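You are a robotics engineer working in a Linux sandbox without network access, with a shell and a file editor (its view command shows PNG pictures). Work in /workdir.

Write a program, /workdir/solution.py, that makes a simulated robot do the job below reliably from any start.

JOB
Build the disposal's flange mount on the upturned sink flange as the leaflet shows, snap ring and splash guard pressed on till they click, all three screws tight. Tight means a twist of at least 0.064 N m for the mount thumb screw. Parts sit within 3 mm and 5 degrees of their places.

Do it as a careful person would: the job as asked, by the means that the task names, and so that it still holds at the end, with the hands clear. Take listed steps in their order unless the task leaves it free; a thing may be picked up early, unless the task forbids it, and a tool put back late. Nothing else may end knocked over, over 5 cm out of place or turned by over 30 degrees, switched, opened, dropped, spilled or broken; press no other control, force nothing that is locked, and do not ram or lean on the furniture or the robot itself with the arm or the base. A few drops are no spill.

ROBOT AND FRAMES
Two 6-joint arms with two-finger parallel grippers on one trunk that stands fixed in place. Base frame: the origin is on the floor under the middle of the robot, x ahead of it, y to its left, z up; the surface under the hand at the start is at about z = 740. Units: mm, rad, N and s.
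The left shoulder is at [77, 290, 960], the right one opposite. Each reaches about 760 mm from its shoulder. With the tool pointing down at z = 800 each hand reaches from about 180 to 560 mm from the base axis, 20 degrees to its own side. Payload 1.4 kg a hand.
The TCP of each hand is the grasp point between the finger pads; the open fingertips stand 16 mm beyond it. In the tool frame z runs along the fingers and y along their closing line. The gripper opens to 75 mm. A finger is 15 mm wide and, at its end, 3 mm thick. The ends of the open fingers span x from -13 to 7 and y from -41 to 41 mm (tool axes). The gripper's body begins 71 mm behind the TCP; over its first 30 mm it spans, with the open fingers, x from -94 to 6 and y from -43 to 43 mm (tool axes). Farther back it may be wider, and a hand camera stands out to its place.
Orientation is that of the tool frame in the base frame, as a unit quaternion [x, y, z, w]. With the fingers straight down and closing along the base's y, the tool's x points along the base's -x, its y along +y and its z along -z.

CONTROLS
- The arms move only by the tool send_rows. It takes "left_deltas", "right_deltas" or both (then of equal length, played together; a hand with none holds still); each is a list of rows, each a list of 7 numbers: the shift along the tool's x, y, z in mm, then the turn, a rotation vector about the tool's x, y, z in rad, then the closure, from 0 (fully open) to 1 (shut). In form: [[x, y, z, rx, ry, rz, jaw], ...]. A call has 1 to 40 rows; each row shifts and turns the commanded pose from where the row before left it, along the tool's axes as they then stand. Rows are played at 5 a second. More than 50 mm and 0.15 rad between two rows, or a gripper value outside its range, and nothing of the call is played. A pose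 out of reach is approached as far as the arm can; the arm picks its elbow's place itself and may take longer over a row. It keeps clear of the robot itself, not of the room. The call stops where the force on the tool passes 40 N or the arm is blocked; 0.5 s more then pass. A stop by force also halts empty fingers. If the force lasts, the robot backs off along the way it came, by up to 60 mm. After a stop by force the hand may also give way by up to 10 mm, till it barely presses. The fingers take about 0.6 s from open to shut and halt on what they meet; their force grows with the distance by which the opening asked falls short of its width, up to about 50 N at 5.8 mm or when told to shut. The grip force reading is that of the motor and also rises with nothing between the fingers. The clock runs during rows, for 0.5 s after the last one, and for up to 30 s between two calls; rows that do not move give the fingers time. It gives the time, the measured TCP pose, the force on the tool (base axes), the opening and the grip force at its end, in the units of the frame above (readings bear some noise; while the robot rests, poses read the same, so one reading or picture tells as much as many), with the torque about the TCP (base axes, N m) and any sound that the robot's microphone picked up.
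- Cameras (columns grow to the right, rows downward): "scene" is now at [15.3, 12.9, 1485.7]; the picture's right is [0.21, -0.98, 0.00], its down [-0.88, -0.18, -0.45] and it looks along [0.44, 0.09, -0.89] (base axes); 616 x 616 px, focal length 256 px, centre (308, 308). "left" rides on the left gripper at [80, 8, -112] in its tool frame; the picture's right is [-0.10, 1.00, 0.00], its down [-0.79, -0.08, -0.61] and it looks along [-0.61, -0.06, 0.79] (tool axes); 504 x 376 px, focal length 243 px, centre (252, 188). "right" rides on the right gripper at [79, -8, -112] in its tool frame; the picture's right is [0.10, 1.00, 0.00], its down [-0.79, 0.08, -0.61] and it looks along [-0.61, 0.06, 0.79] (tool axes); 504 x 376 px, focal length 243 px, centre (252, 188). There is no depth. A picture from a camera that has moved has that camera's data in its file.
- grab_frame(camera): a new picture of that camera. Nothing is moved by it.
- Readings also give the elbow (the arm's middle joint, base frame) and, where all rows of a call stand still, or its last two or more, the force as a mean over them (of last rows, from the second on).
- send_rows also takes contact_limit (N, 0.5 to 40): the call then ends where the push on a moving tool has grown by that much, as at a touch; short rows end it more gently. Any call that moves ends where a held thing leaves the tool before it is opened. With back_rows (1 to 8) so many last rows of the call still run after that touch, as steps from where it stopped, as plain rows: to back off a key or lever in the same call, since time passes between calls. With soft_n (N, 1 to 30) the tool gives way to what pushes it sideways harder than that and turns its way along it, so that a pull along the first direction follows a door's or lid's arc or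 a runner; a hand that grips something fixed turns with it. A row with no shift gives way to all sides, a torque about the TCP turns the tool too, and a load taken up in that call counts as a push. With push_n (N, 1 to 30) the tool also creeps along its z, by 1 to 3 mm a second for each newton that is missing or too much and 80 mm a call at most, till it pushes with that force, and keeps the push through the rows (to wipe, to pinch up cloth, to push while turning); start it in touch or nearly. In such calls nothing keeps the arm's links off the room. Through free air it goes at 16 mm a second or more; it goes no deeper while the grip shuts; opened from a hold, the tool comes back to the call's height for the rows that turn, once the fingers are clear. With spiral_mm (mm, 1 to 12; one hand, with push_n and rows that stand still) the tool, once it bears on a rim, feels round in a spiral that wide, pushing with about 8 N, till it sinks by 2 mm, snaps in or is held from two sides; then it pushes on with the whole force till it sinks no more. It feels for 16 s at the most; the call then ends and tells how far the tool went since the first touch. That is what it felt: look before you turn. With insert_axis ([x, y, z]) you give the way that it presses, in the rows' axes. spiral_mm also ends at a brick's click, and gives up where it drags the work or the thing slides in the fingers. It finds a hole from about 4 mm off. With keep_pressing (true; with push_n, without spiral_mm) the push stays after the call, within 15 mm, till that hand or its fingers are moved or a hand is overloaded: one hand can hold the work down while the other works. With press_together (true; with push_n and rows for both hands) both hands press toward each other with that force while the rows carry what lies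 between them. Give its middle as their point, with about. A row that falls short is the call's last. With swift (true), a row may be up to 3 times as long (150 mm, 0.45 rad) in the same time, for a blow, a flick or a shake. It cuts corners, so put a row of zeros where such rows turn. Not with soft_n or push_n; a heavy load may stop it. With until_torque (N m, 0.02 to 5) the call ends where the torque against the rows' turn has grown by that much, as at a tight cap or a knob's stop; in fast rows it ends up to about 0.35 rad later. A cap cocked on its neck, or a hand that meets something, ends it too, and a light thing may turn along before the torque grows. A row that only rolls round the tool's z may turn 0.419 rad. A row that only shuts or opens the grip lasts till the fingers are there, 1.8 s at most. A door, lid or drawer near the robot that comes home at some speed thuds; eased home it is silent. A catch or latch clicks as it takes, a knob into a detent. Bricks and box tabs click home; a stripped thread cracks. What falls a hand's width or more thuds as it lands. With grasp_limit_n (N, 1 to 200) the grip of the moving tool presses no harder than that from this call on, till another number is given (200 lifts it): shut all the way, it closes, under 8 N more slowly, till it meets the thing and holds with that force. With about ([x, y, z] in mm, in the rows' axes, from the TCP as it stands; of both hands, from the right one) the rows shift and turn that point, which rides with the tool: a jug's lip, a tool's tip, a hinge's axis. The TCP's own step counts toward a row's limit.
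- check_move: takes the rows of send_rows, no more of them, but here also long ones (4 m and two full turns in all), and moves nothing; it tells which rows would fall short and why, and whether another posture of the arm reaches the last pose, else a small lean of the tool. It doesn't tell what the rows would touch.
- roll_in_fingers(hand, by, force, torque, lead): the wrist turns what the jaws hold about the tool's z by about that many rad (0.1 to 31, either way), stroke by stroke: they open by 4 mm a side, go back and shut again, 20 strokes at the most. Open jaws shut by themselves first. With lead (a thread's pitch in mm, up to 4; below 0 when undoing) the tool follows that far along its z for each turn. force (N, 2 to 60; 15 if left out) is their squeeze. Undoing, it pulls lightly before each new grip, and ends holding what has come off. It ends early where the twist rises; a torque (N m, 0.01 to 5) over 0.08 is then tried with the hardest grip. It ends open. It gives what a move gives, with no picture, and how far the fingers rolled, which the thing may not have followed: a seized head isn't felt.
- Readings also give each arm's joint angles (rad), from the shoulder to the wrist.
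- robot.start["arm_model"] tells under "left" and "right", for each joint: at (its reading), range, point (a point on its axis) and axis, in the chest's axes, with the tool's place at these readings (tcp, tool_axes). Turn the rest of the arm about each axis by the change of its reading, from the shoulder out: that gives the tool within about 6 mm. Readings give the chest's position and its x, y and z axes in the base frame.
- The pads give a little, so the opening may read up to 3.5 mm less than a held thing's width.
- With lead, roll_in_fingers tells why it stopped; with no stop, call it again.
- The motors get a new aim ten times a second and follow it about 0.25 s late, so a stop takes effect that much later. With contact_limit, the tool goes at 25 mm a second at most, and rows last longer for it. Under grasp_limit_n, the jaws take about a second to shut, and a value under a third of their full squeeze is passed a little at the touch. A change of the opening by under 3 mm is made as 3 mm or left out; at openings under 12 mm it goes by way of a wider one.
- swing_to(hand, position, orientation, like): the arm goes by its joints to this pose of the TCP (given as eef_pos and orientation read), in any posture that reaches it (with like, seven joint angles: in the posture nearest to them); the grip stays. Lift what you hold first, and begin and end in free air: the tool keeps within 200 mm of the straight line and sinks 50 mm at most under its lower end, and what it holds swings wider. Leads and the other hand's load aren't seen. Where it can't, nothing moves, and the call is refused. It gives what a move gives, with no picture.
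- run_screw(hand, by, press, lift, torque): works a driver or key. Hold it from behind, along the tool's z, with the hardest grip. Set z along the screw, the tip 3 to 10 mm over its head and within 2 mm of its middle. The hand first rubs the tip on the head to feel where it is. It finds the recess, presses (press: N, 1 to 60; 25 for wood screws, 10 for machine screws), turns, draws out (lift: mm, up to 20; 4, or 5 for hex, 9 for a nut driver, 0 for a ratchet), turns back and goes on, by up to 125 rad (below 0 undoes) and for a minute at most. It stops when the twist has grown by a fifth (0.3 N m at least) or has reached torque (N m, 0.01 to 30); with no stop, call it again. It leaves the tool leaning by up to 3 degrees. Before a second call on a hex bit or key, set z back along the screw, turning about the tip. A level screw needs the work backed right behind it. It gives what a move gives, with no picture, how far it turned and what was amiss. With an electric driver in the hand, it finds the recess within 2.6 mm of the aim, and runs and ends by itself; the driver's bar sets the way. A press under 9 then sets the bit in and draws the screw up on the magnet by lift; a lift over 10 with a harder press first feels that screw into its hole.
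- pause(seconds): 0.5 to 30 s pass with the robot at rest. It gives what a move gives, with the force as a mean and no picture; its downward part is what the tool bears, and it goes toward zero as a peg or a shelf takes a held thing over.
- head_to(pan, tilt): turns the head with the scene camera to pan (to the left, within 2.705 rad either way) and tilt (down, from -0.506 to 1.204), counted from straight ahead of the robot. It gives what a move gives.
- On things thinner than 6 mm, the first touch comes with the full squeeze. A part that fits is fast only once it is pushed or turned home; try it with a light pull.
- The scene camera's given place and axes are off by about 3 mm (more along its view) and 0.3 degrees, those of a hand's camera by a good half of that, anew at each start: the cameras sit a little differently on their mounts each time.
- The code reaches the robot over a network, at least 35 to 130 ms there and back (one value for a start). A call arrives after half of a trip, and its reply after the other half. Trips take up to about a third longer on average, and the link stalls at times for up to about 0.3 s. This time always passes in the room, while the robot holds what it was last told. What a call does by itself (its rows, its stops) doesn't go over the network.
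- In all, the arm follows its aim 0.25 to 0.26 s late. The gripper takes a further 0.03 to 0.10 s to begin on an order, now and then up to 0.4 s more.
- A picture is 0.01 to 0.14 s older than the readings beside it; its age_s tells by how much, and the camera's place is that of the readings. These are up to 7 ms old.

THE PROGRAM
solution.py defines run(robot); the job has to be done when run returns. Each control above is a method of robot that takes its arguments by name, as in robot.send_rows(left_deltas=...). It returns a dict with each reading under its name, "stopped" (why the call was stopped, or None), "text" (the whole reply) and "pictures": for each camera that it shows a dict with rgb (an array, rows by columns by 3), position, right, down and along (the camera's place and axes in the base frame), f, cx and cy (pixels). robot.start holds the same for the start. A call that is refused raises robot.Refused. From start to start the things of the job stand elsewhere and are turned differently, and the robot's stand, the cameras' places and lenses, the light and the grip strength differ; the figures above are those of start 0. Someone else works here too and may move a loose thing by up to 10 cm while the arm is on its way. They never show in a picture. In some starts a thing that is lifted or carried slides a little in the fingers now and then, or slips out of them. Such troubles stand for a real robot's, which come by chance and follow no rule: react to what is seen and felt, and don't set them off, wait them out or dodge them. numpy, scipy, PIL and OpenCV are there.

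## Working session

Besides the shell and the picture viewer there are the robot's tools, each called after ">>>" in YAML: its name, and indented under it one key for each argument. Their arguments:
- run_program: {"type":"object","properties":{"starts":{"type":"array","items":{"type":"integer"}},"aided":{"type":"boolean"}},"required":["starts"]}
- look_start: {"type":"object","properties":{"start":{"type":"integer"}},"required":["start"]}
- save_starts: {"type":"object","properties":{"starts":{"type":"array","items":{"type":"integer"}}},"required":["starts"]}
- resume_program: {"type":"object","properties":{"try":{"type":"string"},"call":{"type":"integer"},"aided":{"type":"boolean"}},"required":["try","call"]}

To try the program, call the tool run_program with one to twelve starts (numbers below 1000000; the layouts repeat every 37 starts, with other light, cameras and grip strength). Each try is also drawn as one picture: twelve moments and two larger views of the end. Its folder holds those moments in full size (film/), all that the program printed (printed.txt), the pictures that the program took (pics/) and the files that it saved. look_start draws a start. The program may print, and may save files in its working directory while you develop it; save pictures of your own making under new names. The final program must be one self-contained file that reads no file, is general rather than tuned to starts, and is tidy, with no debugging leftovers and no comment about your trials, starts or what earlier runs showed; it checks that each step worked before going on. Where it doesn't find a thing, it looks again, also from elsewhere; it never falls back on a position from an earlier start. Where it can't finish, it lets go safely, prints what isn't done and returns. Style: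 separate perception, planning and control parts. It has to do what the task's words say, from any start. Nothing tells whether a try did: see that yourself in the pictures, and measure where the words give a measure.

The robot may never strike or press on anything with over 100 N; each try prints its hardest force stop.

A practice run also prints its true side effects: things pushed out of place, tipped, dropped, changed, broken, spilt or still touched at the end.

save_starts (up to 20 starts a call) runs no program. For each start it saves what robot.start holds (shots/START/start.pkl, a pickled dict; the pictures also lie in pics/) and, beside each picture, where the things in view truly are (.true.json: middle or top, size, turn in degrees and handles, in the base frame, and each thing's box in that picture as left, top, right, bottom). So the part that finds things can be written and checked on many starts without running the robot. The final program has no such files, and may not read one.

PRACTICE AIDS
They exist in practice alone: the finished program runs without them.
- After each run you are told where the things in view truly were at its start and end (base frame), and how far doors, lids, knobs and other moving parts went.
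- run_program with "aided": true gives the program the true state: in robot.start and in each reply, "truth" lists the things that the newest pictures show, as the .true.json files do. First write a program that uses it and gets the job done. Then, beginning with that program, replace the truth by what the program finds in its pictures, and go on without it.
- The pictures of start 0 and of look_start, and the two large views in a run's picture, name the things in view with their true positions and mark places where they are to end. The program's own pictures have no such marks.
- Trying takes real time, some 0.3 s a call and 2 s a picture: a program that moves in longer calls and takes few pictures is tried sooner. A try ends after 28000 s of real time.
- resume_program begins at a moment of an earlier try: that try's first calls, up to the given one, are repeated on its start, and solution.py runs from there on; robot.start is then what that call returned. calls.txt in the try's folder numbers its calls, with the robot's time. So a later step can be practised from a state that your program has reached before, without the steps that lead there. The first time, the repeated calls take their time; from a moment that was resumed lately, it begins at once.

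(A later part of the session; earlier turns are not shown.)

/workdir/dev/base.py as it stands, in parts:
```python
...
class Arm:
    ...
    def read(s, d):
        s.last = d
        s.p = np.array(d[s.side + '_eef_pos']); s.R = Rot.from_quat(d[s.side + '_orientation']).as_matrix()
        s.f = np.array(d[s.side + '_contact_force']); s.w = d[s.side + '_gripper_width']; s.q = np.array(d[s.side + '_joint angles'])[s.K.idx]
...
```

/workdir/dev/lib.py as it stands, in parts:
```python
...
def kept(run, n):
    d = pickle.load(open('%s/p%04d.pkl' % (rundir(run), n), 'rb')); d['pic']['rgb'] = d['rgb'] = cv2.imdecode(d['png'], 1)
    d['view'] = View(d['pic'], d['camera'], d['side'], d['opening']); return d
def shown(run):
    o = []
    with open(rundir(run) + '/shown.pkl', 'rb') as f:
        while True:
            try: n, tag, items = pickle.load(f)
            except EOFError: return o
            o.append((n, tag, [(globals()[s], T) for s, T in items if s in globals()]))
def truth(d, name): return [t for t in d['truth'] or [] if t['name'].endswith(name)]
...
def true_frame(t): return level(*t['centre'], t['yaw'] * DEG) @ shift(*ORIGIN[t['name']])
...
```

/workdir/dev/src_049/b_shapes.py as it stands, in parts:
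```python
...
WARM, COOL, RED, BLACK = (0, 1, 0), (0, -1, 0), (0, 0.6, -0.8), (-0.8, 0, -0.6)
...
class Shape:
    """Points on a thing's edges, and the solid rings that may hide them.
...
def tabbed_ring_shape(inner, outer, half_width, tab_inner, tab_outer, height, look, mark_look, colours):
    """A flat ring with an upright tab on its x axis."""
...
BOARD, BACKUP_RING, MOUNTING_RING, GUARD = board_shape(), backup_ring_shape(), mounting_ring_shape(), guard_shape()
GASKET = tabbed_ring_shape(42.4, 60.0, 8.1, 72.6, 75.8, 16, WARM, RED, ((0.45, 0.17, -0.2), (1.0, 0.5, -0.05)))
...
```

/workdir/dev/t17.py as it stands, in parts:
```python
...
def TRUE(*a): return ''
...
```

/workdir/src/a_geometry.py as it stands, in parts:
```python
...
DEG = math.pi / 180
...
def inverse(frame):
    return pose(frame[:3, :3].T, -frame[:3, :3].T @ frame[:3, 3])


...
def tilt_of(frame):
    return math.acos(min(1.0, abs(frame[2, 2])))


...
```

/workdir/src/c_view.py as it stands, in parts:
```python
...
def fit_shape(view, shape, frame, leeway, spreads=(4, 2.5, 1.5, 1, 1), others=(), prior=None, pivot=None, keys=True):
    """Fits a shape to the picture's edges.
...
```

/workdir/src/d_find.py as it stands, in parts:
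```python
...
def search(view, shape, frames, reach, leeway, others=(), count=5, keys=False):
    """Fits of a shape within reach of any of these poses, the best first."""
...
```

```bash
cd /workdir && awk '$1>=60 && $1<=98' runs/051_start109/out.txt | grep -v settle | cut -c1-230; cat dev/vm.py; cat dev/lib.py; cat dev/t15.py
```

```text
  62       found mounting ring sup 0.84 merit 0.82 [526.7 -165.6 745.3 | yaw -0.0 tilt -1.2,-0.6] TRUE (519 -161 744 y-91 t0)
  62       found thumb screw sup 0.90 merit 0.90 [416.4 -278.8 748.0 | yaw 0.0 tilt -0.6,-0.1] TRUE (310 -273 748 y-91 t0) (360 -274 748 y-91 t0) (410 -274 748 y-91 t0)
  62       found thumb screw sup 0.81 merit 0.81 [368.0 -277.8 742.2 | yaw 0.0 tilt 0.0,-0.1] TRUE (310 -273 748 y-91 t0) (360 -274 748 y-91 t0) (410 -274 748 y-91 t0)
  62       found thumb screw sup 0.83 merit 0.64 [317.4 -276.8 739.6 | yaw -0.0 tilt -0.0,-0.0] TRUE (310 -273 748 y-91 t0) (360 -274 748 y-91 t0) (410 -274 748 y-91 t0)
  62       found splash guard sup 0.86 merit 0.86 [483.5 -278.1 742.1 | yaw 0.0 tilt -0.6,-0.3] TRUE (475 -273 744 y-91 t0)
  65       found mounting ring sup 0.84 merit 0.82 [524.6 -164.3 746.5 | yaw 0.0 tilt -0.7,-0.6] TRUE (519 -161 744 y-91 t0)
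  65       found splash guard sup 0.89 merit 0.89 [481.3 -276.4 743.1 | yaw 0.0 tilt -0.4,-0.3] TRUE (475 -273 744 y-91 t0)
  65    span 345.0
  65 CHECKPOINT find the front of the board t=114
  65 label [-0.06  0.   -0.05  0.16]
  65 board [373.6 75.0 740.0 | yaw -72.0 tilt 0.0,0.0]
  65 CHECKPOINT put on the fiber gasket t=114
  65    pull [0. 0. 0.]
  70       found fiber gasket sup 0.79 merit 0.79 [357.3 432.2 752.8 | yaw -0.0 tilt -0.2,1.1] TRUE (355 433 751 y122 t1)
  70       profile 123 peak 0.54 rival -0.10
  70    plan left 1.5 [72.4 0.0 20.3 | yaw 0.0 tilt -19.6,-0.0] turned False
  75       refit fiber gasket sup 0.80 first 0.80 share 0.45 [356.6 436.3 750.1 | yaw 122.7 tilt -0.7,2.7] TRUE (355 433 751 y122 t1)
  77       sway [-0.4 -0.6 -1.3]
  79       refit fiber gasket sup 0.83 first 0.83 share 0.52 [357.0 435.3 751.0 | yaw 122.7 tilt -0.9,2.9] TRUE (355 433 751 y122 t1)
  83       refit fiber gasket sup 0.83 first 0.83 share 0.56 [356.9 434.3 751.1 | yaw 122.5 tilt -0.5,1.2] TRUE (355 433 751 y122 t1)
  83    before grip miss [0.56 0.48 2.97]
  87       refit fiber gasket sup 0.82 first 0.82 share 0.56 [357.3 434.1 751.1 | yaw 122.5 tilt -0.4,1.1] TRUE (355 433 751 y122 t1)
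  87    before grip miss [0.32 0.87 0.15]
  88    gripped 15.0
  92       slid: free fit taken 0.54 0.78
  92       held fiber gasket open 15.0 sup 0.78 slid [-3.93  0.48  2.18 -0.64  3.65  0.31] 
  92    goal 0.0 0.0
  98       held fiber gasket open 15.0 sup 0.74 slid [ 0.36  0.55 -0.33  0.67 -0.19  0.11] TRUE (-3 2 106 y-1 t4)
  98       board sup 0.93 merit 0.52 [372.1 74.7 739.9 | yaw -71.2 tilt 0.0,0.1] TRUE (369 78 740 y-72 t0)
"""vm.py cols mode(f=full, c=crop, r=raw full, z=raw crop) RUN sel... [RUN sel...]; sel = n | a:b | tag"""
exec(open('/workdir/dev/lib.py').read())
cols, mode = int(sys.argv[1]), sys.argv[2]; ims, labels = [], []
for a in sys.argv[3:]:
    if '_start' in a:
        run = a; S = shown(run); ns = sorted(int(f[-8:-4]) for f in glob.glob(rundir(run) + '/p[0-9]*.pkl')); continue
    if ':' in a: lo, hi = map(int, a.split(':')); sel = [n for n in ns if lo <= n <= hi]
    elif a.isdigit(): sel = [max(n for n in ns if n <= int(a))]
    else: sel = sorted({n for n, tag, _ in S if a in tag})
    for n in sel:
        d = kept(run, n); mine = [(t, i) for m, t, i in S if m == n]; items = {}
        for t, i in mine:
            for k, (s, T) in enumerate(i): items[(id(s), *(np.round(T[:2, 3] / 30) if s in (SCREW, SCREW_IN_SLEEVE) else ()))] = (s, T)
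        W = min(1000, 2000 // cols)
        im = overlay(d['view'], d['rgb'], list(items.values()), 3 if mode in 'cz' else 2, mode in 'cz', W, dot=0 if mode in 'rz' else 14) if mode != 'r' else cv2.resize(d['rgb'], None, fx=W / 504, fy=W / 504, interpolation=cv2.INTER_CUBIC)
        if mode == 'z':
            import itertools as _i
            px = np.vstack([np.zeros((0, 2))] + [d['view'].expect(s, T)[1] for s, T in items.values() if s is not BOARD or len(items) == 1]); im = d['rgb']
            if len(px): a_ = np.maximum(px.min(0) - 20, 0).astype(int); b_ = (px.max(0) + 20).astype(int); im = im[a_[1]:b_[1], a_[0]:b_[0]]
            k = W / max(im.shape[:2]); im = cv2.resize(im, None, fx=k, fy=k, interpolation=cv2.INTER_CUBIC)
        if mode in 'fr': im = im[:int(im.shape[0] * .8)]
        ims.append(im); labels.append('%s %d %s' % (run.split('_')[-1], n, mine[-1][0] if mine else ''))
sheet(ims, cols, labels=labels)
import pickle, glob, sys, time, os
from PIL import Image
def LOG(*a): pass
for _f in sorted(glob.glob('/workdir/src/[a-y]_*.py')): exec(compile(open(_f).read(), _f, 'exec'))
np.set_printoptions(precision=2, suppress=True, linewidth=170)
def load(f):
    d = pickle.load(open(f, 'rb')); d['pic'] = list(d['pictures'].values())[0]; return d
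def rundir(run): return run if run.startswith("/") else "/workdir/runs/" + run if os.path.isdir("/workdir/runs/" + run) else glob.glob("/workdir/runs/%s*" % run)[0]
def kept(run, n):
    d = pickle.load(open('%s/p%04d.pkl' % (rundir(run), n), 'rb')); d['pic']['rgb'] = d['rgb'] = cv2.imdecode(d['png'], 1)
    d['view'] = View(d['pic'], d['camera'], d['side'], d['opening']); return d
def shown(run):
    o = []
    with open(rundir(run) + '/shown.pkl', 'rb') as f:
        while True:
            try: n, tag, items = pickle.load(f)
            except EOFError: return o
            o.append((n, tag, [(globals()[s], T) for s, T in items if s in globals()]))
def truth(d, name): return [t for t in d['truth'] or [] if t['name'].endswith(name)]
def overlay(view, rgb, items, sc=3, crop=True, size=None, dot=14):
    im = cv2.resize(rgb, None, fx=sc, fy=sc, interpolation=cv2.INTER_CUBIC); allp = [np.zeros((0, 2))]
    for k, (shape, frame, *o) in enumerate(items):
        rows, px, out = view.expect(shape, frame, *(o or [[(s, T) for j, (s, T, *_) in enumerate(items) if j != k]]))
        if shape is not BOARD or len(items) == 1: allp.append(px)
        for (u, v), r in zip(px, rows): cv2.circle(im, (int((u * sc - .5) * 16), int((v * sc - .5) * 16)), dot, (255, 0, 255) if not r[13] else (0, 255, 255), -1, cv2.LINE_AA, 4)
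    px = np.vstack(allp)
    if crop and len(px):
        a = np.maximum((px.min(0) - 20) * sc, 0).astype(int); b = ((px.max(0) + 20) * sc).astype(int); im = im[a[1]:b[1], a[0]:b[0]]
    if size: k = size / max(im.shape[:2]); im = cv2.resize(im, None, fx=k, fy=k, interpolation=cv2.INTER_AREA if k < 1 else cv2.INTER_CUBIC)
    return im
def sheet(ims, cols, out='/workdir/m.png', rot=True, labels=None):
    H = max(m.shape[0] for m in ims); W = max(m.shape[1] for m in ims)
    o = np.zeros((H * ((len(ims) + cols - 1) // cols), W * cols, 3), np.uint8)
    for i, m in enumerate(ims):
        m = np.ascontiguousarray(m[::-1, ::-1] if rot else m)
        if labels: cv2.putText(m, str(labels[i]), (3, 14), 0, 0.5, (255, 255, 0), 1, cv2.LINE_AA)
        o[(i // cols) * H:(i // cols) * H + m.shape[0], (i % cols) * W:(i % cols) * W + m.shape[1]] = m
    Image.fromarray(o).save(out)
ORIGIN = {'upturned sink flange': (0, 0, -37), 'mounting ring': (0, -6.5, -8), 'backup ring': (0, 0, -6),'fiber gasket': (-8, 0, -8), 'snap ring': (-1, 0, -7.5), 'splash guard': (0, 0, -10.5), 'mount thumb screw': (0, 0, -25.5)}
def true_frame(t): return level(*t['centre'], t['yaw'] * DEG) @ shift(*ORIGIN[t['name']])
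def fmt(T): return '[%.1f %.1f %.1f | yaw %.1f tilt %.1f,%.1f]' % (*T[:3, 3], yaw_of(T if T[2, 2] > 0 else T @ DOWN) / DEG, *(T[:2, 2] * np.sign(T[2, 2]) / DEG))
def rawview(pic, side, opening):
    return View(pic, pose(Rotation.from_matrix(np.c_[pic['right'], pic['down'], pic['along']]).as_matrix(), pic['position']), side, opening)
def restore(path):
    named = {k: v for k, v in globals().items() if isinstance(v, (Shape, Part))} | {k + str(i): p for k, v in globals().items() if isinstance(v, Part) for i, p in enumerate([*v.pinches, v.spare]) if p}
    class U(pickle.Unpickler):
        def persistent_load(self, k): return None if k == 'robot' else (named | globals())[k.split()[-1]]
    return U(open(path, 'rb')).load()[1]
"""replays the held fits"""
exec(open('/workdir/dev/lib.py').read())
from multiprocessing import Pool
cases=pickle.load(open('dev/held.pkl','rb'))+[dict(c,name='thumb screw',edge=False) for c in pickle.load(open('dev/screws.pkl','rb'))]; P={p.name:p for p in PARTS}; res={}
groups={}
for c in cases: groups.setdefault((c['run'],c['k']),[]).append(c)
def one(g):
    out=[]; gripped=g[0]['gripped']; held=g[0]['held'] if g[0]['name']!='thumb screw' else gripped; shape=P[g[0]['name']].shape
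    for c in g:
        d=kept(c['run'],c['n']); t=time.time()
        fit,slid=fit_held(d['view'],shape,d['tool'],held,gripped,[(BOARD,c['board'])] if c['board'] is not None else []); t=time.time()-t
        if fit.support>0.45: held=inverse(d['tool'])@fit.frame; gripped=held if slid else gripped
        if c['true'] is None: continue
        row=[]
        for F in (d['tool']@c['held'],d['tool']@held):
            rel=inverse(c['board'])@F
            e=apply(rel,(0,0,25.5))-c['true'] if shape is SCREW else (rel-c['true'])[:3,3]
            row.append([norm(e[:2]),abs(tilt_of(rel)/DEG-c['tilt']),e[2]])
        out.append((c,row,slid,fit.support,t))
    return out
with Pool(2) as p: R=sum(p.map(one,list(groups.values())),[])
for c,row,slid,sup,t in R:
    if norm(c['true'][:2] if c['name']=='thumb screw' else c['true'][:2,3])<200 and row[0][0]<15: res.setdefault(c['name']+(' edge' if c['edge'] else ''),[]).append(row)
    if slid or abs(row[1][1]-row[0][1])>2 or abs(row[1][0]-row[0][0])>1.5: print(c['run'],c['n'],c['name'],'slid' if slid else '','%.2f'%sup,np.array(row).round(1).tolist())
for k,v in sorted(res.items()):
    v=np.array(v); print('%-20s %3d'%(k,len(v)),'xy',np.sqrt((v[...,0]**2).mean(0)),'max',v[...,0].max(0).round(1),'tilt',np.sqrt((v[...,1]**2).mean(0)).round(1),'max',v[...,1].max(0).round(1),'z',v[...,2].std(0))
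print('time max',max(r[4] for r in R))
```

```bash
cd /workdir && awk '$1>=440 && $1<=640' runs/051_start109/out.txt | grep -v -E 'settle|track' | cut -c1-200
```

```text
 442       held fiber gasket open 15.0 sup 0.72 slid [-0.26 -0.23 -2.79  0.1   1.63 -0.24] TRUE (-5 1 79 y0 t4)
 442    over [-2.8 0.7 77.9 | yaw -0.3 tilt -0.2,0.1] f [0.9 0.6 0.1]
 445       held fiber gasket open 15.0 sup 0.74 slid [-0.6   0.17 -2.52  0.77  1.55 -0.06] TRUE (-3 1 73 y1 t4)
 445    over [-0.8 1.2 71.3 | yaw -0.4 tilt 0.0,0.4] f [ 0.8 -0.1  4.4]
 456       held fiber gasket open 15.0 sup 0.70 slid [-0.31 -0.31 -3.06  0.01  1.81 -0.25] TRUE (-4 -1 78 y1 t4)
 456    over [-2.6 -2.0 76.4 | yaw 0.5 tilt -0.0,-0.5] f [ 0.3 -0.1  0.7]
 462       held fiber gasket open 15.0 sup 0.70 slid [-0.37 -0.1  -2.79  0.24  1.68 -0.19] TRUE (-3 -1 78 y1 t4)
 462    over [-1.2 -1.1 76.8 | yaw -0.3 tilt -0.2,0.5] f [0.1 0.  1.2]
 465       held fiber gasket open 15.0 sup 0.72 slid [-0.61  0.19 -2.61  0.69  1.64 -0.02] TRUE (-3 -1 73 y1 t3)
 465    over [-0.6 -0.8 71.4 | yaw 0.1 tilt -0.1,0.1] f [0.2 1.  3.3]
 470       held fiber gasket open 15.0 sup 0.70 slid [-0.37 -0.11 -2.87  0.25  1.7  -0.18] TRUE (-4 1 78 y1 t3)
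 470    over [-1.7 0.6 77.0 | yaw 0.3 tilt -0.0,-0.3] f [-0.1 -0.6  0.3]
 472       sway [ 1.8 -1.4 -0.7]
 474       held fiber gasket open 15.0 sup 0.71 slid [-0.65  0.2  -2.68  0.69  1.72 -0.01] TRUE (-1 1 72 y1 t4)
 474       board sup 0.94 merit 0.59 [372.2 75.7 739.7 | yaw -71.3 tilt 0.0,-0.1] TRUE (369 78 740 y-72 t0)
 474    over [3.1 0.6 70.7 | yaw 0.5 tilt 0.3,0.2] f [-0.5  0.4 -0.1]
 475 TROUBLE the fiber gasket would not go on put_on
 477    goal 0.0 0.0
 481       held fiber gasket open 15.0 sup 0.75 slid [-0.3   0.6  -2.68  1.4   1.33 -0.04] TRUE (-5 1 106 y0 t4)
 481       board sup 0.92 merit 0.52 [372.0 75.4 740.1 | yaw -71.0 tilt -0.2,-0.2] TRUE (369 78 740 y-72 t0)
 485       held fiber gasket open 15.0 sup 0.70 slid [-0.35  0.03 -2.93  0.45  1.69 -0.17] TRUE (-4 -0 79 y1 t4)
 485    over [-0.0 -1.1 77.6 | yaw 1.0 tilt 0.2,-0.9] f [0.2 0.1 0.2]
 489       held fiber gasket open 15.0 sup 0.69 slid [-0.37 -0.2  -2.96  0.1   1.79 -0.22] TRUE (-4 1 79 y0 t4)
 489    over [0.4 0.0 77.8 | yaw -0.1 tilt 0.3,-0.3] f [-0.4  0.6  0.1]
 492       held fiber gasket open 15.0 sup 0.73 slid [-1.01 -0.1  -4.03  0.12  2.71 -0.09] TRUE (-3 -1 73 y1 t3)
 492    over [0.7 -0.8 71.9 | yaw 0.2 tilt 0.9,-0.0] f [-1.6  0.1  4.9]
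 499       held fiber gasket open 15.0 sup 0.72 slid [-0.85  0.09 -4.11  0.51  2.57 -0.16] TRUE (-4 1 79 y0 t4)
 499    over [0.3 -0.1 77.3 | yaw -0.1 tilt -0.1,0.4] f [ 0.9 -0.2 -0.1]
 502       held fiber gasket open 15.0 sup 0.72 slid [-1.03  0.07 -4.03  0.43  2.67 -0.15] TRUE (-3 0 72 y1 t4)
 502    over [1.3 0.1 70.9 | yaw 0.3 tilt -0.2,0.2] f [0.2 0.8 5.3]
 511       held fiber gasket open 15.0 sup 0.71 slid [-0.8  -0.28 -4.5   0.12  2.86 -0.3 ] TRUE (-6 0 79 y0 t4)
 511    over [-1.8 -0.1 78.0 | yaw 0.3 tilt 0.2,-0.4] f [-0.5  1.1 -0.3]
 515       held fiber gasket open 15.0 sup 0.73 slid [-0.8  -0.16 -4.45  0.33  2.81 -0.29] TRUE (-5 1 79 y0 t4)
 515    over [-0.7 0.8 77.7 | yaw -0.1 tilt -0.1,0.1] f [-0.3 -0.3 -0.1]
 518       held fiber gasket open 15.0 sup 0.72 slid [-1.2  -0.04 -4.54  0.56  3.07 -0.26] TRUE (-3 2 73 y0 t4)
 518    over [-0.9 1.3 71.5 | yaw -0.5 tilt -0.2,0.1] f [0.5 0.4 4.9]
 522       sway [-0.6 -0.2 -0.8]
 524       held fiber gasket open 15.0 sup 0.73 slid [-1.   -0.42 -5.01  0.05  3.27 -0.4 ] TRUE (-3 -1 77 y1 t3)
 524    over [1.0 -1.1 75.7 | yaw 0.6 tilt 0.6,-0.2] f [-0.5  0.5  0. ]
 528       held fiber gasket open 15.0 sup 0.73 slid [-0.99 -0.17 -4.77  0.41  3.05 -0.34] TRUE (-4 2 79 y0 t4)
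 528    over [0.2 1.2 78.0 | yaw -0.2 tilt 0.1,0.3] f [0.3 0.  0.8]
 531       held fiber gasket open 15.0 sup 0.71 slid [-1.27 -0.16 -5.01  0.41  3.35 -0.34] TRUE (-3 2 72 y0 t4)
 531    over [0.5 0.9 71.2 | yaw 0.1 tilt -0.0,0.3] f [0.2 0.3 4.4]
 536       held fiber gasket open 15.0 sup 0.72 slid [-1.21  0.04 -5.16  0.7   3.45 -0.27] TRUE (-5 0 78 y0 t4)
 536    over [-3.5 -0.3 76.6 | yaw -0.4 tilt -0.0,0.2] f [ 0.7  0.5 -0.3]
 540       held fiber gasket open 15.0 sup 0.74 slid [-1.17  0.32 -5.14  1.1   3.38 -0.19] TRUE (-3 0 79 y0 t4)
 540    over [1.3 -0.3 77.8 | yaw -0.5 tilt -0.2,0.0] f [-0.4  0.5  0.3]
 548       held fiber gasket open 15.0 sup 0.73 slid [-1.21  0.26 -5.04  0.97  3.33 -0.18] TRUE (-5 -1 79 y1 t4)
 548    over [-1.2 -1.1 78.0 | yaw 0.0 tilt 0.3,-0.1] f [0.5 0.  0. ]
 551       held fiber gasket open 15.0 sup 0.71 slid [-1.5   0.05 -5.85  0.5   3.9  -0.22] TRUE (-4 -0 73 y1 t3)
 551    over [-0.0 -1.1 71.7 | yaw 0.4 tilt 0.3,-0.5] f [-1.  -0.3  3. ]
 556       held fiber gasket open 15.0 sup 0.71 slid [-1.43  0.25 -5.95  0.86  3.9  -0.18] TRUE (-4 -1 78 y1 t4)
 556    over [0.4 -1.2 76.9 | yaw -0.1 tilt 0.1,0.3] f [-0.1  0.5  1. ]
 559       held fiber gasket open 15.0 sup 0.71 slid [-1.57  0.27 -5.84  0.82  3.92 -0.16] TRUE (-0 1 66 y1 t4)
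 559    over [3.6 0.1 64.7 | yaw 0.2 tilt -0.8,-0.0] f [ 0.9 -0.7 -0.5]
 564       held fiber gasket open 15.0 sup 0.71 slid [-1.36 -0.23 -6.31  0.23  4.2  -0.35] TRUE (-8 1 78 y1 t3)
 564       board None TRUE (369 78 740 y-72 t0)
 564 TROUBLE the sink flange is no longer where it was see_load_over
 571       held fiber gasket open 15.0 sup 0.73 slid [-2.18 -0.38 -5.23  0.06  4.41 -0.5 ] 
 584       board sup 0.91 merit 0.91 [374.6 74.4 739.7 | yaw -71.1 tilt 0.1,0.0] TRUE (369 78 740 y-72 t0)
 587       found fiber gasket sup 0.79 merit 0.79 [359.8 421.8 751.6 | yaw -0.0 tilt 5.4,1.8] TRUE (357 422 750 y122 t6)
 587       profile 123 peak 0.56 rival 0.00
 587    plan left 1.5 [72.4 0.0 20.3 | yaw 0.0 tilt -19.6,-0.0] turned False
 592       refit fiber gasket sup 0.70 first 0.70 share 0.43 [358.0 423.7 748.8 | yaw 122.4 tilt 5.2,-0.2] TRUE (357 422 750 y122 t6)
 594       sway [-0.2 -0.1 -0.5]
 596       refit fiber gasket sup 0.67 first 0.67 share 0.49 [358.8 422.1 750.6 | yaw 122.5 tilt 5.1,0.5] TRUE (357 422 750 y122 t6)
 602       refit fiber gasket sup 0.75 first 0.63 share 0.56 [358.9 423.6 750.4 | yaw 123.6 tilt 5.3,4.0] TRUE (357 422 750 y122 t6)
 602    before grip miss [-0.27  0.19 -4.98]
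 606       refit fiber gasket sup 0.77 first 0.77 share 0.56 [358.5 423.7 749.9 | yaw 123.8 tilt 5.6,4.3] TRUE (357 422 750 y122 t6)
 606    before grip miss [ 0.8  -0.38 -0.59]
 607    gripped 15.0
 611       held fiber gasket open 15.0 sup 0.65 slid [-1.19 -0.39  0.   -0.43  0.64 -0.08] 
 611    goal 0.0 0.0
 617       held fiber gasket open 15.0 sup 0.73 slid [-1.41  0.37  0.3   0.7   0.23  0.45] TRUE (0 3 106 y-1 t3)
 617       board sup 0.95 merit 0.52 [371.9 74.3 739.7 | yaw -71.2 tilt 0.0,0.0] TRUE (369 78 740 y-72 t0)
 627       held fiber gasket open 15.0 sup 0.79 slid [-1.32 -0.21  0.12 -0.15  0.32  0.46] TRUE (-1 -0 78 y0 t2)
 627    over [0.8 -1.3 77.0 | yaw 0.1 tilt -0.1,-0.8] f [-0.1  0.4 -0.1]
 631       held fiber gasket open 15.0 sup 0.80 slid [-1.38 -0.15  0.12 -0.08  0.43  0.45] TRUE (-1 1 78 y0 t2)
 631    over [0.1 -0.4 77.5 | yaw 0.0 tilt 0.2,0.1] f [ 0.3 -0.3  0.2]
 634       held fiber gasket open 15.0 sup 0.86 slid [-0.8   0.66 -0.12  0.98 -0.14  0.53] TRUE (-0 1 67 y0 t3)
 634    over [0.8 0.1 65.8 | yaw -0.4 tilt -0.6,1.1] f [-0.1  0.1  0.5]
 634    attempts 1
 640       board sup 0.93 merit 0.73 [372.7 75.1 739.8 | yaw -71.2 tilt -0.0,0.0] TRUE (369 78 740 y-72 t0)
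 640       mounted fiber gasket sup 0.91 share 0.07 [-0.0 0.1 33.2 | yaw -0.3 tilt 0.0,-0.1] TRUE (-0 1 34 y0 t0)
 640 CHECKPOINT put on the backup ring t=858
 640    pull [0. 0. 0.]
```

```bash
cd /workdir && python3 dev/vm.py 3 f 051_start109 87 92 98 106 139 152 627 634 051_start100 953
```

```text
(no output)
```

View /workdir/m.png

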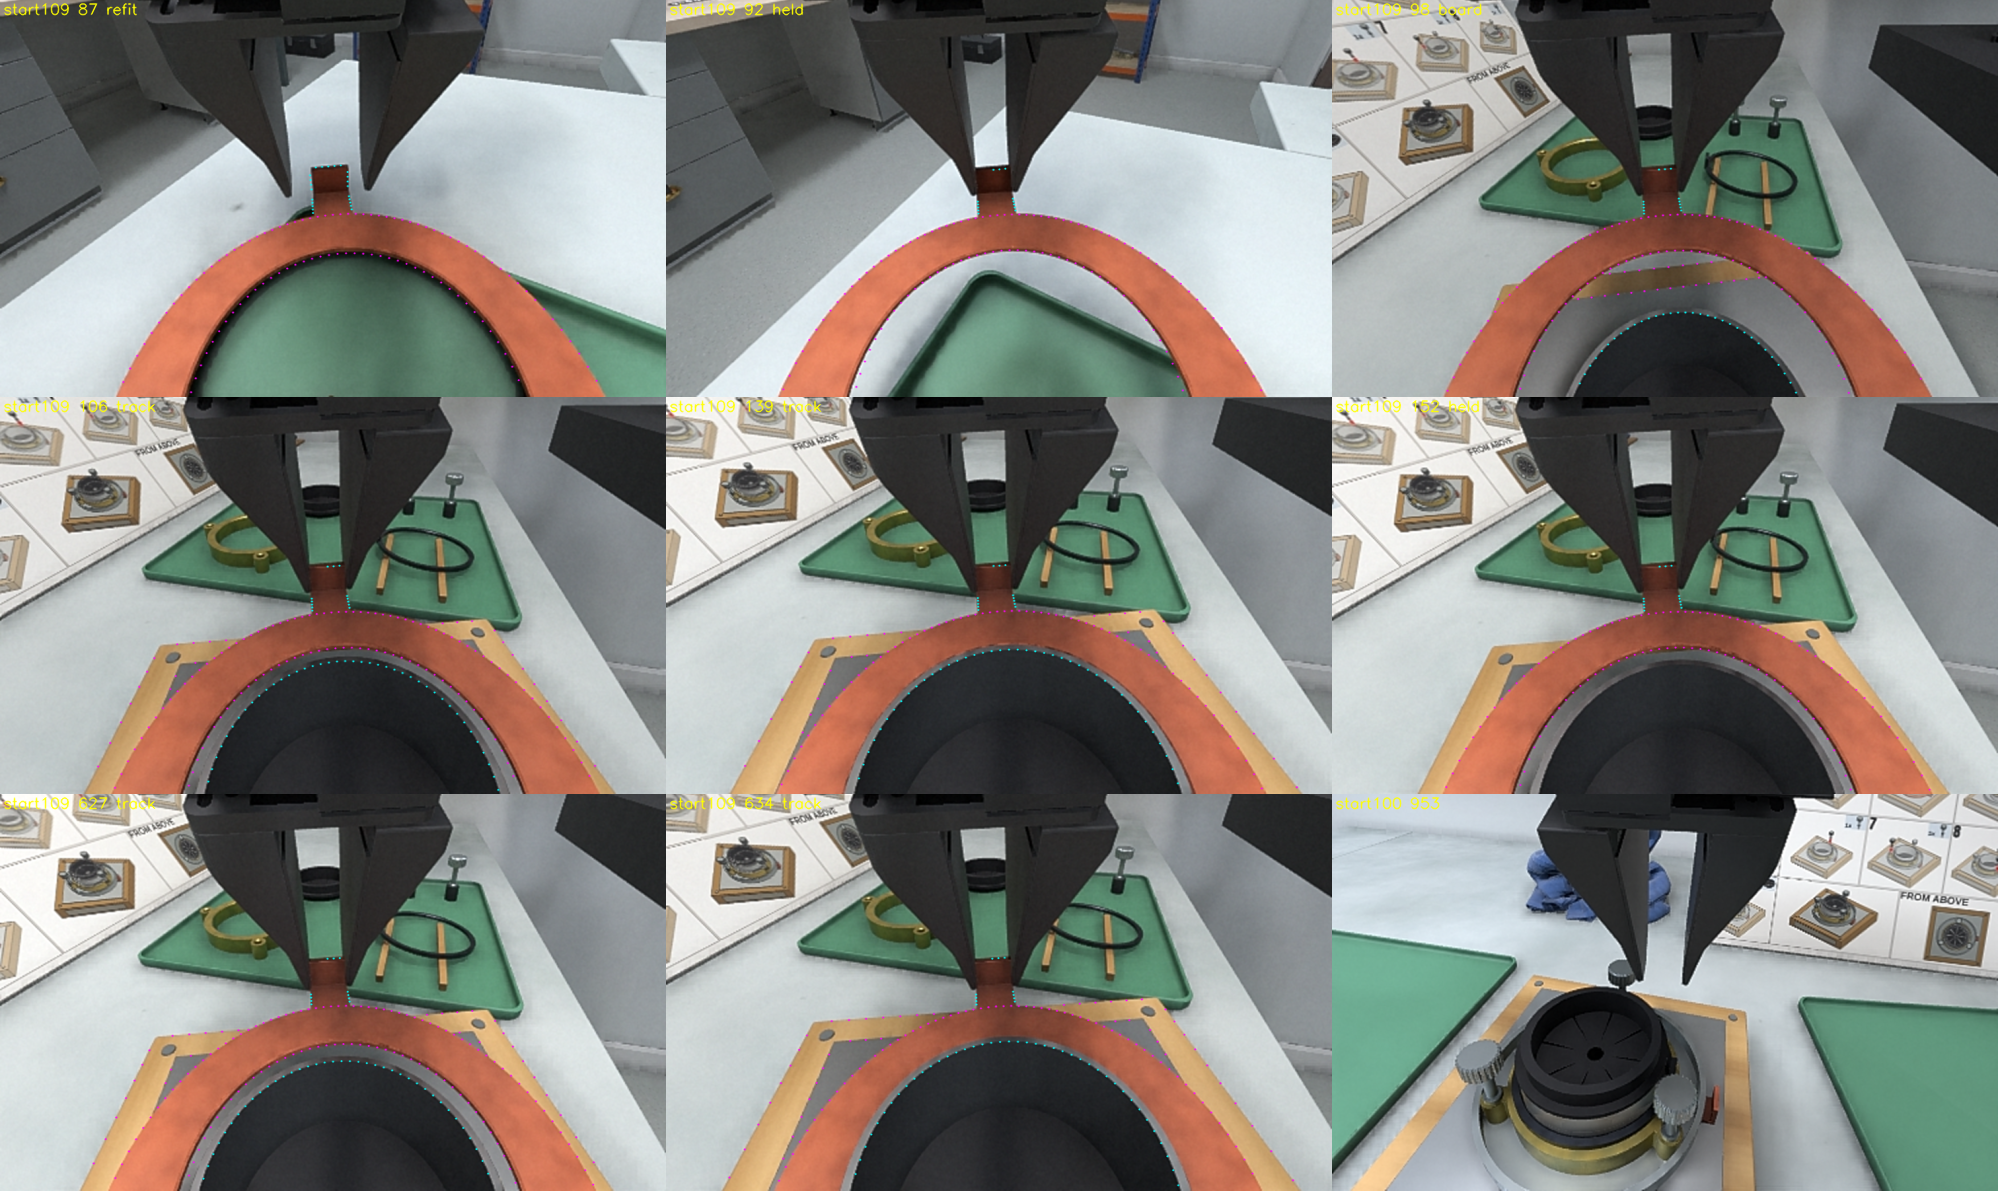

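```bash
cd /workdir && cat > dev/s11.py <<'EOF'
"""errors of the 'over' estimate by grasp"""
import re,sys,glob,numpy as np
rows=[]
for run in sys.argv[1:]:
  for f in sorted(glob.glob('runs/%s_start*/out.txt'%run)):
    plan=None; cur=None
    for l in open(f):
        m=re.search(r'plan (\w+) (\S+) \[(\S+) (\S+) (\S+) \| yaw (\S+) tilt (\S+),(\S+)\]',l)
        if m: plan=m.groups(); cur=dict(f=f.split('/')[1],plan=plan,e=[],att=None,name=None,op=None); rows.append(cur)
        m=re.search(r'held (.*) open (\S+) sup (\S+) .*TRUE \((\S+) (\S+) (\S+) y(\S+) t(\d+)\)\s*$',l)
        if m and cur: cur['name']=m[1]; cur['op']=float(m[2]); t=[float(m[k]) for k in (4,5,6,7,8)]; sup=float(m[3])
        m2=re.search(r'over \[(\S+) (\S+) (\S+) \| yaw (\S+) tilt (\S+),(\S+)\]',l)
        if m2 and cur and cur['name']: o=[float(x) for x in m2.groups()]; cur['e'].append([t[0]-o[0],t[1]-o[1],t[2]-o[2],t[4]-np.hypot(o[4],o[5]),sup])
        m=re.search(r'attempts (\d+)',l)
        if m and cur: cur['att']=int(m[1])
for name in ('fiber gasket','snap ring'):
  for r in sorted([r for r in rows if r['name']==name and r['e']],key=lambda r:(r['op']>8,float(r['plan'][5]))):
    if r['op']>8 or (r['att'] or 9)>2: print(r['f'],name,r['op'],r['plan'][0],r['plan'][5:],'att',r['att'],np.round(np.mean(r['e'],0),2))
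  v=np.array([np.mean(r['e'],0) for r in rows if r['name']==name and r['e'] and r['op']<8]); print(name,'flat',len(v),v.mean(0).round(2),v.std(0).round(2))
EOF
python3 dev/s11.py 046 047 048 050 051
```

```text
046_start1 fiber gasket 14.8 left ('0.0', '-19.6', '-0.0') att 2 [-2.83 -0.2   0.96  1.98  0.83]
046_start20 fiber gasket 14.7 left ('0.0', '-9.9', '-0.0') att 4 [-3.25 -0.55  1.05  2.72  0.81]
046_start5 fiber gasket 14.8 left ('0.0', '-26.0', '-0.0') att 1 [-1.82 -1.1   1.78  1.37  0.78]
047_start23 fiber gasket 14.8 left ('0.0', '-9.9', '-0.0') att 1 [-0.75 -0.1   0.7   0.4   0.79]
047_start29 fiber gasket 14.8 left ('0.0', '-19.6', '-0.0') att 1 [ 0.96 -0.7   0.44 -0.5   0.7 ]
048_start32 fiber gasket 14.7 left ('0.0', '-9.9', '-0.0') att 1 [-2.2   1.23  1.    2.34  0.79]
048_start34 fiber gasket 15.0 left ('0.0', '-9.9', '-0.0') att 1 [-1.47  1.13  0.43  1.22  0.8 ]
048_start35 fiber gasket 14.8 left ('0.0', '-19.6', '-0.0') att 1 [-1.3   0.9   0.25  1.28  0.77]
051_start106 fiber gasket 14.9 left ('0.0', '-19.6', '-0.0') att 1 [-0.9  -0.25  0.15  0.95  0.8 ]
051_start108 fiber gasket 14.9 left ('0.0', '-0.0', '-0.0') att 1 [0.03 0.97 0.23 1.29 0.8 ]
051_start109 fiber gasket 15.0 left ('0.0', '-19.6', '-0.0') att None [-3.7   0.66  1.18  3.43  0.74]
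051_start109 fiber gasket 15.0 left ('0.0', '-19.6', '-0.0') att None [-3.59  0.56  1.24  3.45  0.72]
051_start109 fiber gasket 15.0 left ('0.0', '-19.6', '-0.0') att 1 [-1.23  1.2   0.9   1.57  0.82]
046_start16 fiber gasket 14.8 left ('180.0', '0.0', '-0.0') att 1 [-0.7  -0.9  -0.35  0.29  0.92]
047_start16 fiber gasket 14.8 left ('180.0', '0.0', '-0.0') att 1 [-0.93 -0.8  -1.27  0.46  0.92]
048_start16 fiber gasket 14.8 left ('180.0', '0.0', '-0.0') att 1 [-0.9  -0.4  -0.65  0.    0.92]
fiber gasket flat 42 [-0.22 -0.01  0.62 -0.02  0.73] [0.42 0.49 0.43 0.32 0.04]
046_start15 snap ring 12.7 right ('0.0', '-26.0', '-0.0') att 2 [ 0.08  0.12 -0.68 -0.06  0.8 ]
046_start20 snap ring 12.6 right ('0.0', '-19.6', '-0.0') att 1 [-0.07  0.37 -0.87 -0.29  0.85]
046_start31 snap ring 12.7 right ('0.0', '-26.0', '-0.0') att 1 [-0.1   0.35 -0.9   0.61  0.8 ]
047_start19 snap ring 12.8 right ('0.0', '-9.9', '-0.0') att 1 [-0.4   0.25 -1.2  -1.02  0.74]
047_start25 snap ring 13.0 right ('0.0', '-26.0', '-0.0') att 1 [ 0.4  -0.2  -0.85  0.24  0.76]
050_start35 snap ring 12.8 left ('0.0', '-19.6', '-0.0') att 1 [-0.13  0.5  -1.27 -0.43  0.86]
050_start8 snap ring 12.6 left ('0.0', '-32.9', '-0.0') att 1 [ 0.33 -0.3   0.17 -0.29  0.79]
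051_start105 snap ring 12.7 right ('0.0', '-26.0', '-0.0') att 2 [-0.18  0.68 -1.   -0.18  0.8 ]
046_start10 snap ring 12.9 right ('180.0', '19.6', '-0.0') att 6 [-2.21 -0.3  -0.74  0.73  0.76]
046_start11 snap ring 12.6 right ('180.0', '9.9', '-0.0') att 1 [-2.05 -0.05 -1.6   0.33  0.7 ]
046_start13 snap ring 12.6 right ('180.0', '19.6', '-0.0') att 1 [-1.05 -0.6  -0.2   0.15  0.75]
046_start5 snap ring 12.8 right ('180.0', '0.0', '-0.0') att 1 [-1.53 -0.4  -0.4   0.59  0.76]
047_start17 snap ring 12.7 right ('180.0', '0.0', '-0.0') att 1 [-0.7  -0.23 -0.07  0.89  0.71]
snap ring flat 35 [-0.56  0.36 -0.45  0.17  0.72] [0.44 0.63 0.77 0.56 0.06]
```

```bash
cd /workdir && cat > dev/t18.py <<'EOF'
"""gasket radii from held views"""
exec(open('/workdir/dev/lib.py').read())
import re
cases=[]
for run in '046_start1 046_start20 046_start5 047_start23 047_start29 048_start32 048_start34 048_start35 051_start106 051_start108 051_start109 046_start16 051_start100 051_start101 051_start102 051_start103 051_start104 051_start105 051_start107'.split():
    S=shown(run); k=0
    for n,tag,items in S:
        if tag=='held' and items and items[0][0] is GASKET:
            b=[i[0][1] for m,t,i in S if m==n and t in('board','track')]
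            d=kept(run,n); g=truth(d,'gasket'); f=truth(d,'flange')
            if b and g and f and k<3:
                k+=1; rel=inverse(true_frame(f[0]))@true_frame(g[0])
                cases.append((run,n,d,items[0][1],b[0],rel,g[0]['tilt']))
print(len(cases))
def trial(inner,outer,th,verbose=False):
    shape=Shape(folds=1); src=tabbed_ring_shape(inner,outer,8.1,72.6,75.8,16,WARM,RED,((0.45,0.17,-0.2),(1.0,0.5,-0.05)))
    r=np.hypot(*src.rows[:,:2].T); 
    sel=(src.rows[:,13]==0)&(src.rows[:,2]>1); src.rows[sel,2]=th
    out={}
    for run,n,d,T,B,rel,tilt in cases:
        fit=fit_shape(d['view'],src,T,[4,4,4,.1,.1,.03],(3,2,1.5,1,1,1),[(BOARD,B)])
        p=inverse(B)@fit.frame; e=(rel-p)[:3,3]
        kind='edge0' if d['opening']>8 and 'start16' not in run else 'edge180' if d['opening']>8 else 'flat'
        out.setdefault(kind,[]).append([*e,tilt-tilt_of(p)/DEG,fit.support])
        if verbose: print(run,n,kind,np.round(out[kind][-1],2))
    print(inner,outer,th,*['| %s %s sd %s'%(k,np.mean(v,0).round(2),np.std(v,0)[:1].round(1)) for k,v in out.items()])
trial(42.4,60,2.8,True)
for i,o,t in itertools.product((42.2,42.4,42.6,42.8),(59.8,60,60.2),(2.8,)): trial(i,o,t)
for t in (2.4,3.0,3.2): trial(42.4,60,t)
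EOF
python3 dev/t18.py
```

```text
57
046_start1 129 edge0 [-3.99 -0.44  1.86  3.26  0.79]
046_start1 139 edge0 [-0.92 -0.12  1.32  2.16  0.81]
046_start1 143 edge0 [-3.68 -0.06  1.39  2.67  0.81]
046_start20 94 edge0 [-2.93  0.55  0.72 -1.84  0.8 ]
046_start20 100 edge0 [-3.26 -0.38  0.98  3.1   0.78]
046_start20 103 edge0 [-4.43 -0.32  1.22  3.45  0.85]
046_start5 134 edge0 [-4.4  -0.18  0.93  2.45  0.77]
046_start5 144 edge0 [-1.83 -1.64  1.94  1.62  0.75]
046_start5 154 edge0 [-2.1  -0.6   2.07  1.63  0.76]
047_start23 94 edge0 [-1.31  0.68  0.72  1.47  0.75]
047_start23 100 edge0 [-1.    0.49  0.67  0.    0.76]
047_start23 103 edge0 [ 0.19  0.61  0.44 -1.08  0.84]
047_start29 95 edge0 [ 6.32 -2.6  -0.34  3.34  0.71]
047_start29 105 edge0 [-2.76 -0.01  0.58  0.61  0.76]
047_start29 109 edge0 [ 2.59 -0.82  0.41  2.58  0.7 ]
048_start32 128 edge0 [-2.56  0.94  0.9  -3.3   0.8 ]
048_start32 136 edge0 [-1.55  1.54  0.94  1.17  0.83]
048_start32 146 edge0 [-1.79  1.73  0.84  0.82  0.79]
048_start34 122 edge0 [-1.59  1.08  0.48  0.05  0.8 ]
048_start34 132 edge0 [-1.68  1.45  0.16 -0.01  0.82]
048_start34 136 edge0 [-0.79  1.81 -0.09  2.29  0.8 ]
048_start35 103 edge0 [-3.17  0.35  0.3  -0.81  0.73]
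048_start35 107 edge0 [-3.4   1.2   0.45  0.31  0.79]
048_start35 110 edge0 [-2.02  1.05  0.23  1.55  0.84]
051_start106 156 edge0 [-2.65 -0.93  1.26 -0.26  0.79]
051_start106 160 edge0 [-2.3  -0.25  0.36  0.42  0.82]
051_start106 163 edge0 [-1.08 -0.67  0.08  0.78  0.84]
051_start108 107 edge0 [-0.18  1.94 -0.75  1.48  0.7 ]
051_start108 114 edge0 [ 0.15  1.76 -0.52  2.79  0.8 ]
051_start108 120 edge0 [ 0.45  1.17 -0.25  0.41  0.8 ]
051_start109 98 edge0 [-3.2   0.52  1.05  2.86  0.76]
051_start109 102 edge0 [-2.79  0.24  1.12  3.    0.7 ]
051_start109 106 edge0 [-3.41  0.82  1.37  2.78  0.72]
046_start16 101 edge180 [-0.18 -0.7   0.4   0.79  0.92]
046_start16 111 edge180 [-0.84 -0.93  0.15 -0.41  0.92]
046_start16 114 edge180 [-0.38 -0.68 -0.54  0.97  0.93]
051_start100 95 flat [-0.54  0.31  0.92  0.22  0.67]
051_start100 105 flat [-0.62 -0.35  1.36  0.69  0.66]
051_start100 111 flat [-0.54 -0.55  1.29 -0.08  0.65]
051_start101 96 flat [ 0.15  0.47  0.37 -0.44  0.67]
051_start101 102 flat [-0.1  -0.43  0.79  0.14  0.7 ]
051_start101 105 flat [ 0.02  0.36  1.05 -0.28  0.9 ]
051_start102 127 flat [-0.11  0.36  0.77 -0.34  0.64]
051_start102 137 flat [-0.55 -0.27  0.62 -0.17  0.7 ]
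051_start102 141 flat [-0.02 -0.96  1.34 -0.04  0.67]
051_start103 94 flat [-0.44 -0.95 -0.54  0.55  0.69]
051_start103 104 flat [-0.75 -0.5  -0.28  0.33  0.66]
051_start103 114 flat [-1.03 -0.6  -0.57 -0.23  0.69]
051_start104 96 flat [-0.04 -0.68 -1.   -0.63  0.66]
051_start104 106 flat [-0.41  0.06 -0.85  0.28  0.64]
051_start104 115 flat [-0.73 -0.67  0.11 -0.17  0.59]
051_start105 124 flat [-0.88 -0.2  -0.7   0.4   0.74]
051_start105 132 flat [-0.96  0.46  0.94  0.22  0.74]
051_start105 135 flat [ 0.08  0.37  0.98 -0.31  0.88]
051_start107 104 flat [-1.    0.6  -0.75 -0.93  0.69]
051_start107 114 flat [-0.24  0.13  0.81  0.12  0.64]
051_start107 117 flat [0.37 0.47 0.54 0.24 0.83]
42.4 60 2.8 | edge0 [-1.73  0.33  0.69  1.27  0.78] sd [2.1] | edge180 [-0.47 -0.77  0.01  0.45  0.92] sd [0.3] | flat [-0.4  -0.12  0.34 -0.02  0.7 ] sd [0.4]
42.2 59.8 2.8 | edge0 [-1.83  0.31  0.38  1.26  0.78] sd [2.1] | edge180 [-1.   -0.74 -0.3   0.32  0.91] sd [0.3] | flat [-0.62 -0.05 -0.04 -0.03  0.69] sd [0.4]
42.2 60 2.8 | edge0 [-2.19  0.39  0.72  1.16  0.76] sd [2.1] | edge180 [-0.45 -0.76  0.03  0.52  0.92] sd [0.3] | flat [-0.4  -0.12  0.41 -0.05  0.68] sd [0.4]
42.2 60.2 2.8 | edge0 [-2.55  0.48  1.06  0.96  0.75] sd [2.2] | edge180 [ 0.09 -0.79  0.37  0.35  0.92] sd [0.2] | flat [-0.15 -0.19  0.9  -0.07  0.67] sd [0.4]
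42.4 59.8 2.8 | edge0 [-1.37  0.29  0.34  1.28  0.8 ] sd [2.] | edge180 [-1.03 -0.75 -0.41  0.35  0.9 ] sd [0.3] | flat [-0.58 -0.04 -0.04  0.    0.71] sd [0.4]
42.4 60 2.8 | edge0 [-1.73  0.33  0.69  1.27  0.78] sd [2.1] | edge180 [-0.47 -0.77  0.01  0.45  0.92] sd [0.3] | flat [-0.4  -0.12  0.34 -0.02  0.7 ] sd [0.4]
42.4 60.2 2.8 | edge0 [-2.1   0.39  1.03  1.17  0.77] sd [2.1] | edge180 [ 0.07 -0.8   0.31  0.37  0.93] sd [0.3] | flat [-0.16 -0.19  0.82 -0.04  0.69] sd [0.4]
42.6 59.8 2.8 | edge0 [-0.91  0.26  0.36  1.06  0.83] sd [1.9] | edge180 [-1.01 -0.74 -0.34  0.33  0.91] sd [0.3] | flat [-0.48 -0.01  0.07  0.01  0.74] sd [0.3]
42.6 60 2.8 | edge0 [-1.28  0.32  0.67  1.22  0.81] sd [2.] | edge180 [-0.49 -0.78 -0.07  0.44  0.93] sd [0.3] | flat [-0.31 -0.09  0.39  0.01  0.72] sd [0.4]
42.6 60.2 2.8 | edge0 [-1.66  0.37  1.03  1.22  0.79] sd [2.1] | edge180 [ 0.03 -0.82  0.18  0.31  0.93] sd [0.3] | flat [-0.12 -0.18  0.77  0.02  0.71] sd [0.4]
42.8 59.8 2.8 | edge0 [-0.43  0.19  0.4   0.72  0.85] sd [1.9] | edge180 [-1.05 -0.76 -0.47  0.33  0.91] sd [0.3] | flat [-0.47 -0.01  0.22 -0.03  0.75] sd [0.3]
42.8 60 2.8 | edge0 [-0.82  0.26  0.71  0.96  0.84] sd [1.9] | edge180 [-0.49 -0.78 -0.07  0.46  0.92] sd [0.3] | flat [-0.23 -0.07  0.55  0.01  0.74] sd [0.3]
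42.8 60.2 2.8 | edge0 [-1.19  0.34  1.02  1.13  0.81] sd [2.] | edge180 [ 0.02 -0.82  0.16  0.3   0.93] sd [0.3] | flat [-0.04 -0.14  0.85  0.    0.73] sd [0.3]
42.4 60 2.4 | edge0 [-1.19  0.28  0.28  1.18  0.81] sd [2.] | edge180 [-0.58 -0.77 -0.38  0.42  0.92] sd [0.3] | flat [-0.41 -0.09  0.03  0.    0.73] sd [0.4]
42.4 60 3.0 | edge0 [-2.03  0.38  0.89  1.19  0.77] sd [2.1] | edge180 [-0.43 -0.78  0.08  0.49  0.92] sd [0.3] | flat [-0.36 -0.12  0.57 -0.05  0.69] sd [0.4]
42.4 60 3.2 | edge0 [-2.35  0.43  1.11  1.03  0.76] sd [2.2] | edge180 [-0.4  -0.79  0.19  0.47  0.91] sd [0.3] | flat [-0.33 -0.13  0.75 -0.08  0.68] sd [0.4]
```

```bash
cd /workdir && sed -i '/^trial(42.4,60,2.8,True)/,$d' dev/t18.py && cat >> dev/t18.py <<'EOF'
for i,o,t in itertools.product((42.8,43.0,43.2,43.4),(59.8,60),(2.4,2.8)): trial(i,o,t)
EOF
python3 dev/t18.py
```

```text
57
42.8 59.8 2.4 | edge0 [0.18 0.08 0.05 0.15 0.85] sd [2.1] | edge180 [-1.12 -0.73 -0.65  0.38  0.9 ] sd [0.3] | flat [-0.54 -0.01 -0.04 -0.    0.78] sd [0.3]
42.8 59.8 2.8 | edge0 [-0.43  0.19  0.4   0.72  0.85] sd [1.9] | edge180 [-1.05 -0.76 -0.47  0.33  0.91] sd [0.3] | flat [-0.47 -0.01  0.22 -0.03  0.75] sd [0.3]
42.8 60 2.4 | edge0 [-0.28  0.15  0.35  0.56  0.85] sd [2.] | edge180 [-0.6  -0.78 -0.41  0.4   0.91] sd [0.3] | flat [-0.31 -0.07  0.3   0.    0.77] sd [0.3]
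42.8 60 2.8 | edge0 [-0.82  0.26  0.71  0.96  0.84] sd [1.9] | edge180 [-0.49 -0.78 -0.07  0.46  0.92] sd [0.3] | flat [-0.23 -0.07  0.55  0.01  0.74] sd [0.3]
43.0 59.8 2.4 | edge0 [ 0.7   0.01  0.12 -0.5   0.84] sd [2.2] | edge180 [-1.06 -0.71 -0.49  0.36  0.9 ] sd [0.4] | flat [-0.54 -0.01  0.08 -0.03  0.79] sd [0.3]
43.0 59.8 2.8 | edge0 [0.08 0.14 0.45 0.25 0.86] sd [2.] | edge180 [-1.06 -0.76 -0.47  0.31  0.9 ] sd [0.3] | flat [-0.44 -0.01  0.37 -0.02  0.76] sd [0.3]
43.0 60 2.4 | edge0 [ 0.26  0.09  0.41 -0.    0.86] sd [2.1] | edge180 [-0.61 -0.78 -0.45  0.39  0.9 ] sd [0.3] | flat [-0.3  -0.07  0.44 -0.01  0.78] sd [0.3]
43.0 60 2.8 | edge0 [-0.31  0.21  0.75  0.56  0.86] sd [1.9] | edge180 [-0.56 -0.81 -0.28  0.34  0.91] sd [0.3] | flat [-0.22 -0.08  0.71 -0.03  0.76] sd [0.3]
43.2 59.8 2.4 | edge0 [ 1.26 -0.07  0.15 -1.17  0.82] sd [2.3] | edge180 [-1.06 -0.71 -0.5   0.35  0.89] sd [0.4] | flat [-0.54 -0.03  0.16  0.    0.79] sd [0.3]
43.2 59.8 2.8 | edge0 [ 0.58  0.06  0.53 -0.36  0.85] sd [2.] | edge180 [-1.06 -0.76 -0.51  0.33  0.89] sd [0.3] | flat [-0.44 -0.03  0.48 -0.01  0.77] sd [0.3]
43.2 60 2.4 | edge0 [ 0.79  0.02  0.48 -0.7   0.84] sd [2.2] | edge180 [-0.57 -0.76 -0.3   0.45  0.9 ] sd [0.4] | flat [-0.32 -0.08  0.52 -0.02  0.79] sd [0.3]
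43.2 60 2.8 | edge0 [0.17 0.15 0.81 0.07 0.86] sd [2.] | edge180 [-0.58 -0.82 -0.37  0.28  0.9 ] sd [0.3] | flat [-0.21 -0.08  0.83 -0.02  0.77] sd [0.3]
43.4 59.8 2.4 | edge0 [ 1.8  -0.15  0.15 -1.82  0.8 ] sd [2.4] | edge180 [-1.04 -0.7  -0.41  0.38  0.89] sd [0.3] | flat [-0.48 -0.04  0.24  0.03  0.78] sd [0.3]
43.4 59.8 2.8 | edge0 [ 1.13 -0.    0.54 -1.06  0.82] sd [2.2] | edge180 [-1.03 -0.75 -0.43  0.32  0.89] sd [0.3] | flat [-0.43 -0.05  0.54  0.01  0.77] sd [0.3]
43.4 60 2.4 | edge0 [ 1.34 -0.06  0.49 -1.34  0.81] sd [2.3] | edge180 [-0.51 -0.73 -0.1   0.48  0.9 ] sd [0.3] | flat [-0.29 -0.1   0.62  0.02  0.79] sd [0.3]
43.4 60 2.8 | edge0 [ 0.68  0.08  0.87 -0.56  0.84] sd [2.] | edge180 [-0.54 -0.8  -0.24  0.4   0.9 ] sd [0.4] | flat [-0.2  -0.1   0.93 -0.01  0.78] sd [0.3]
```

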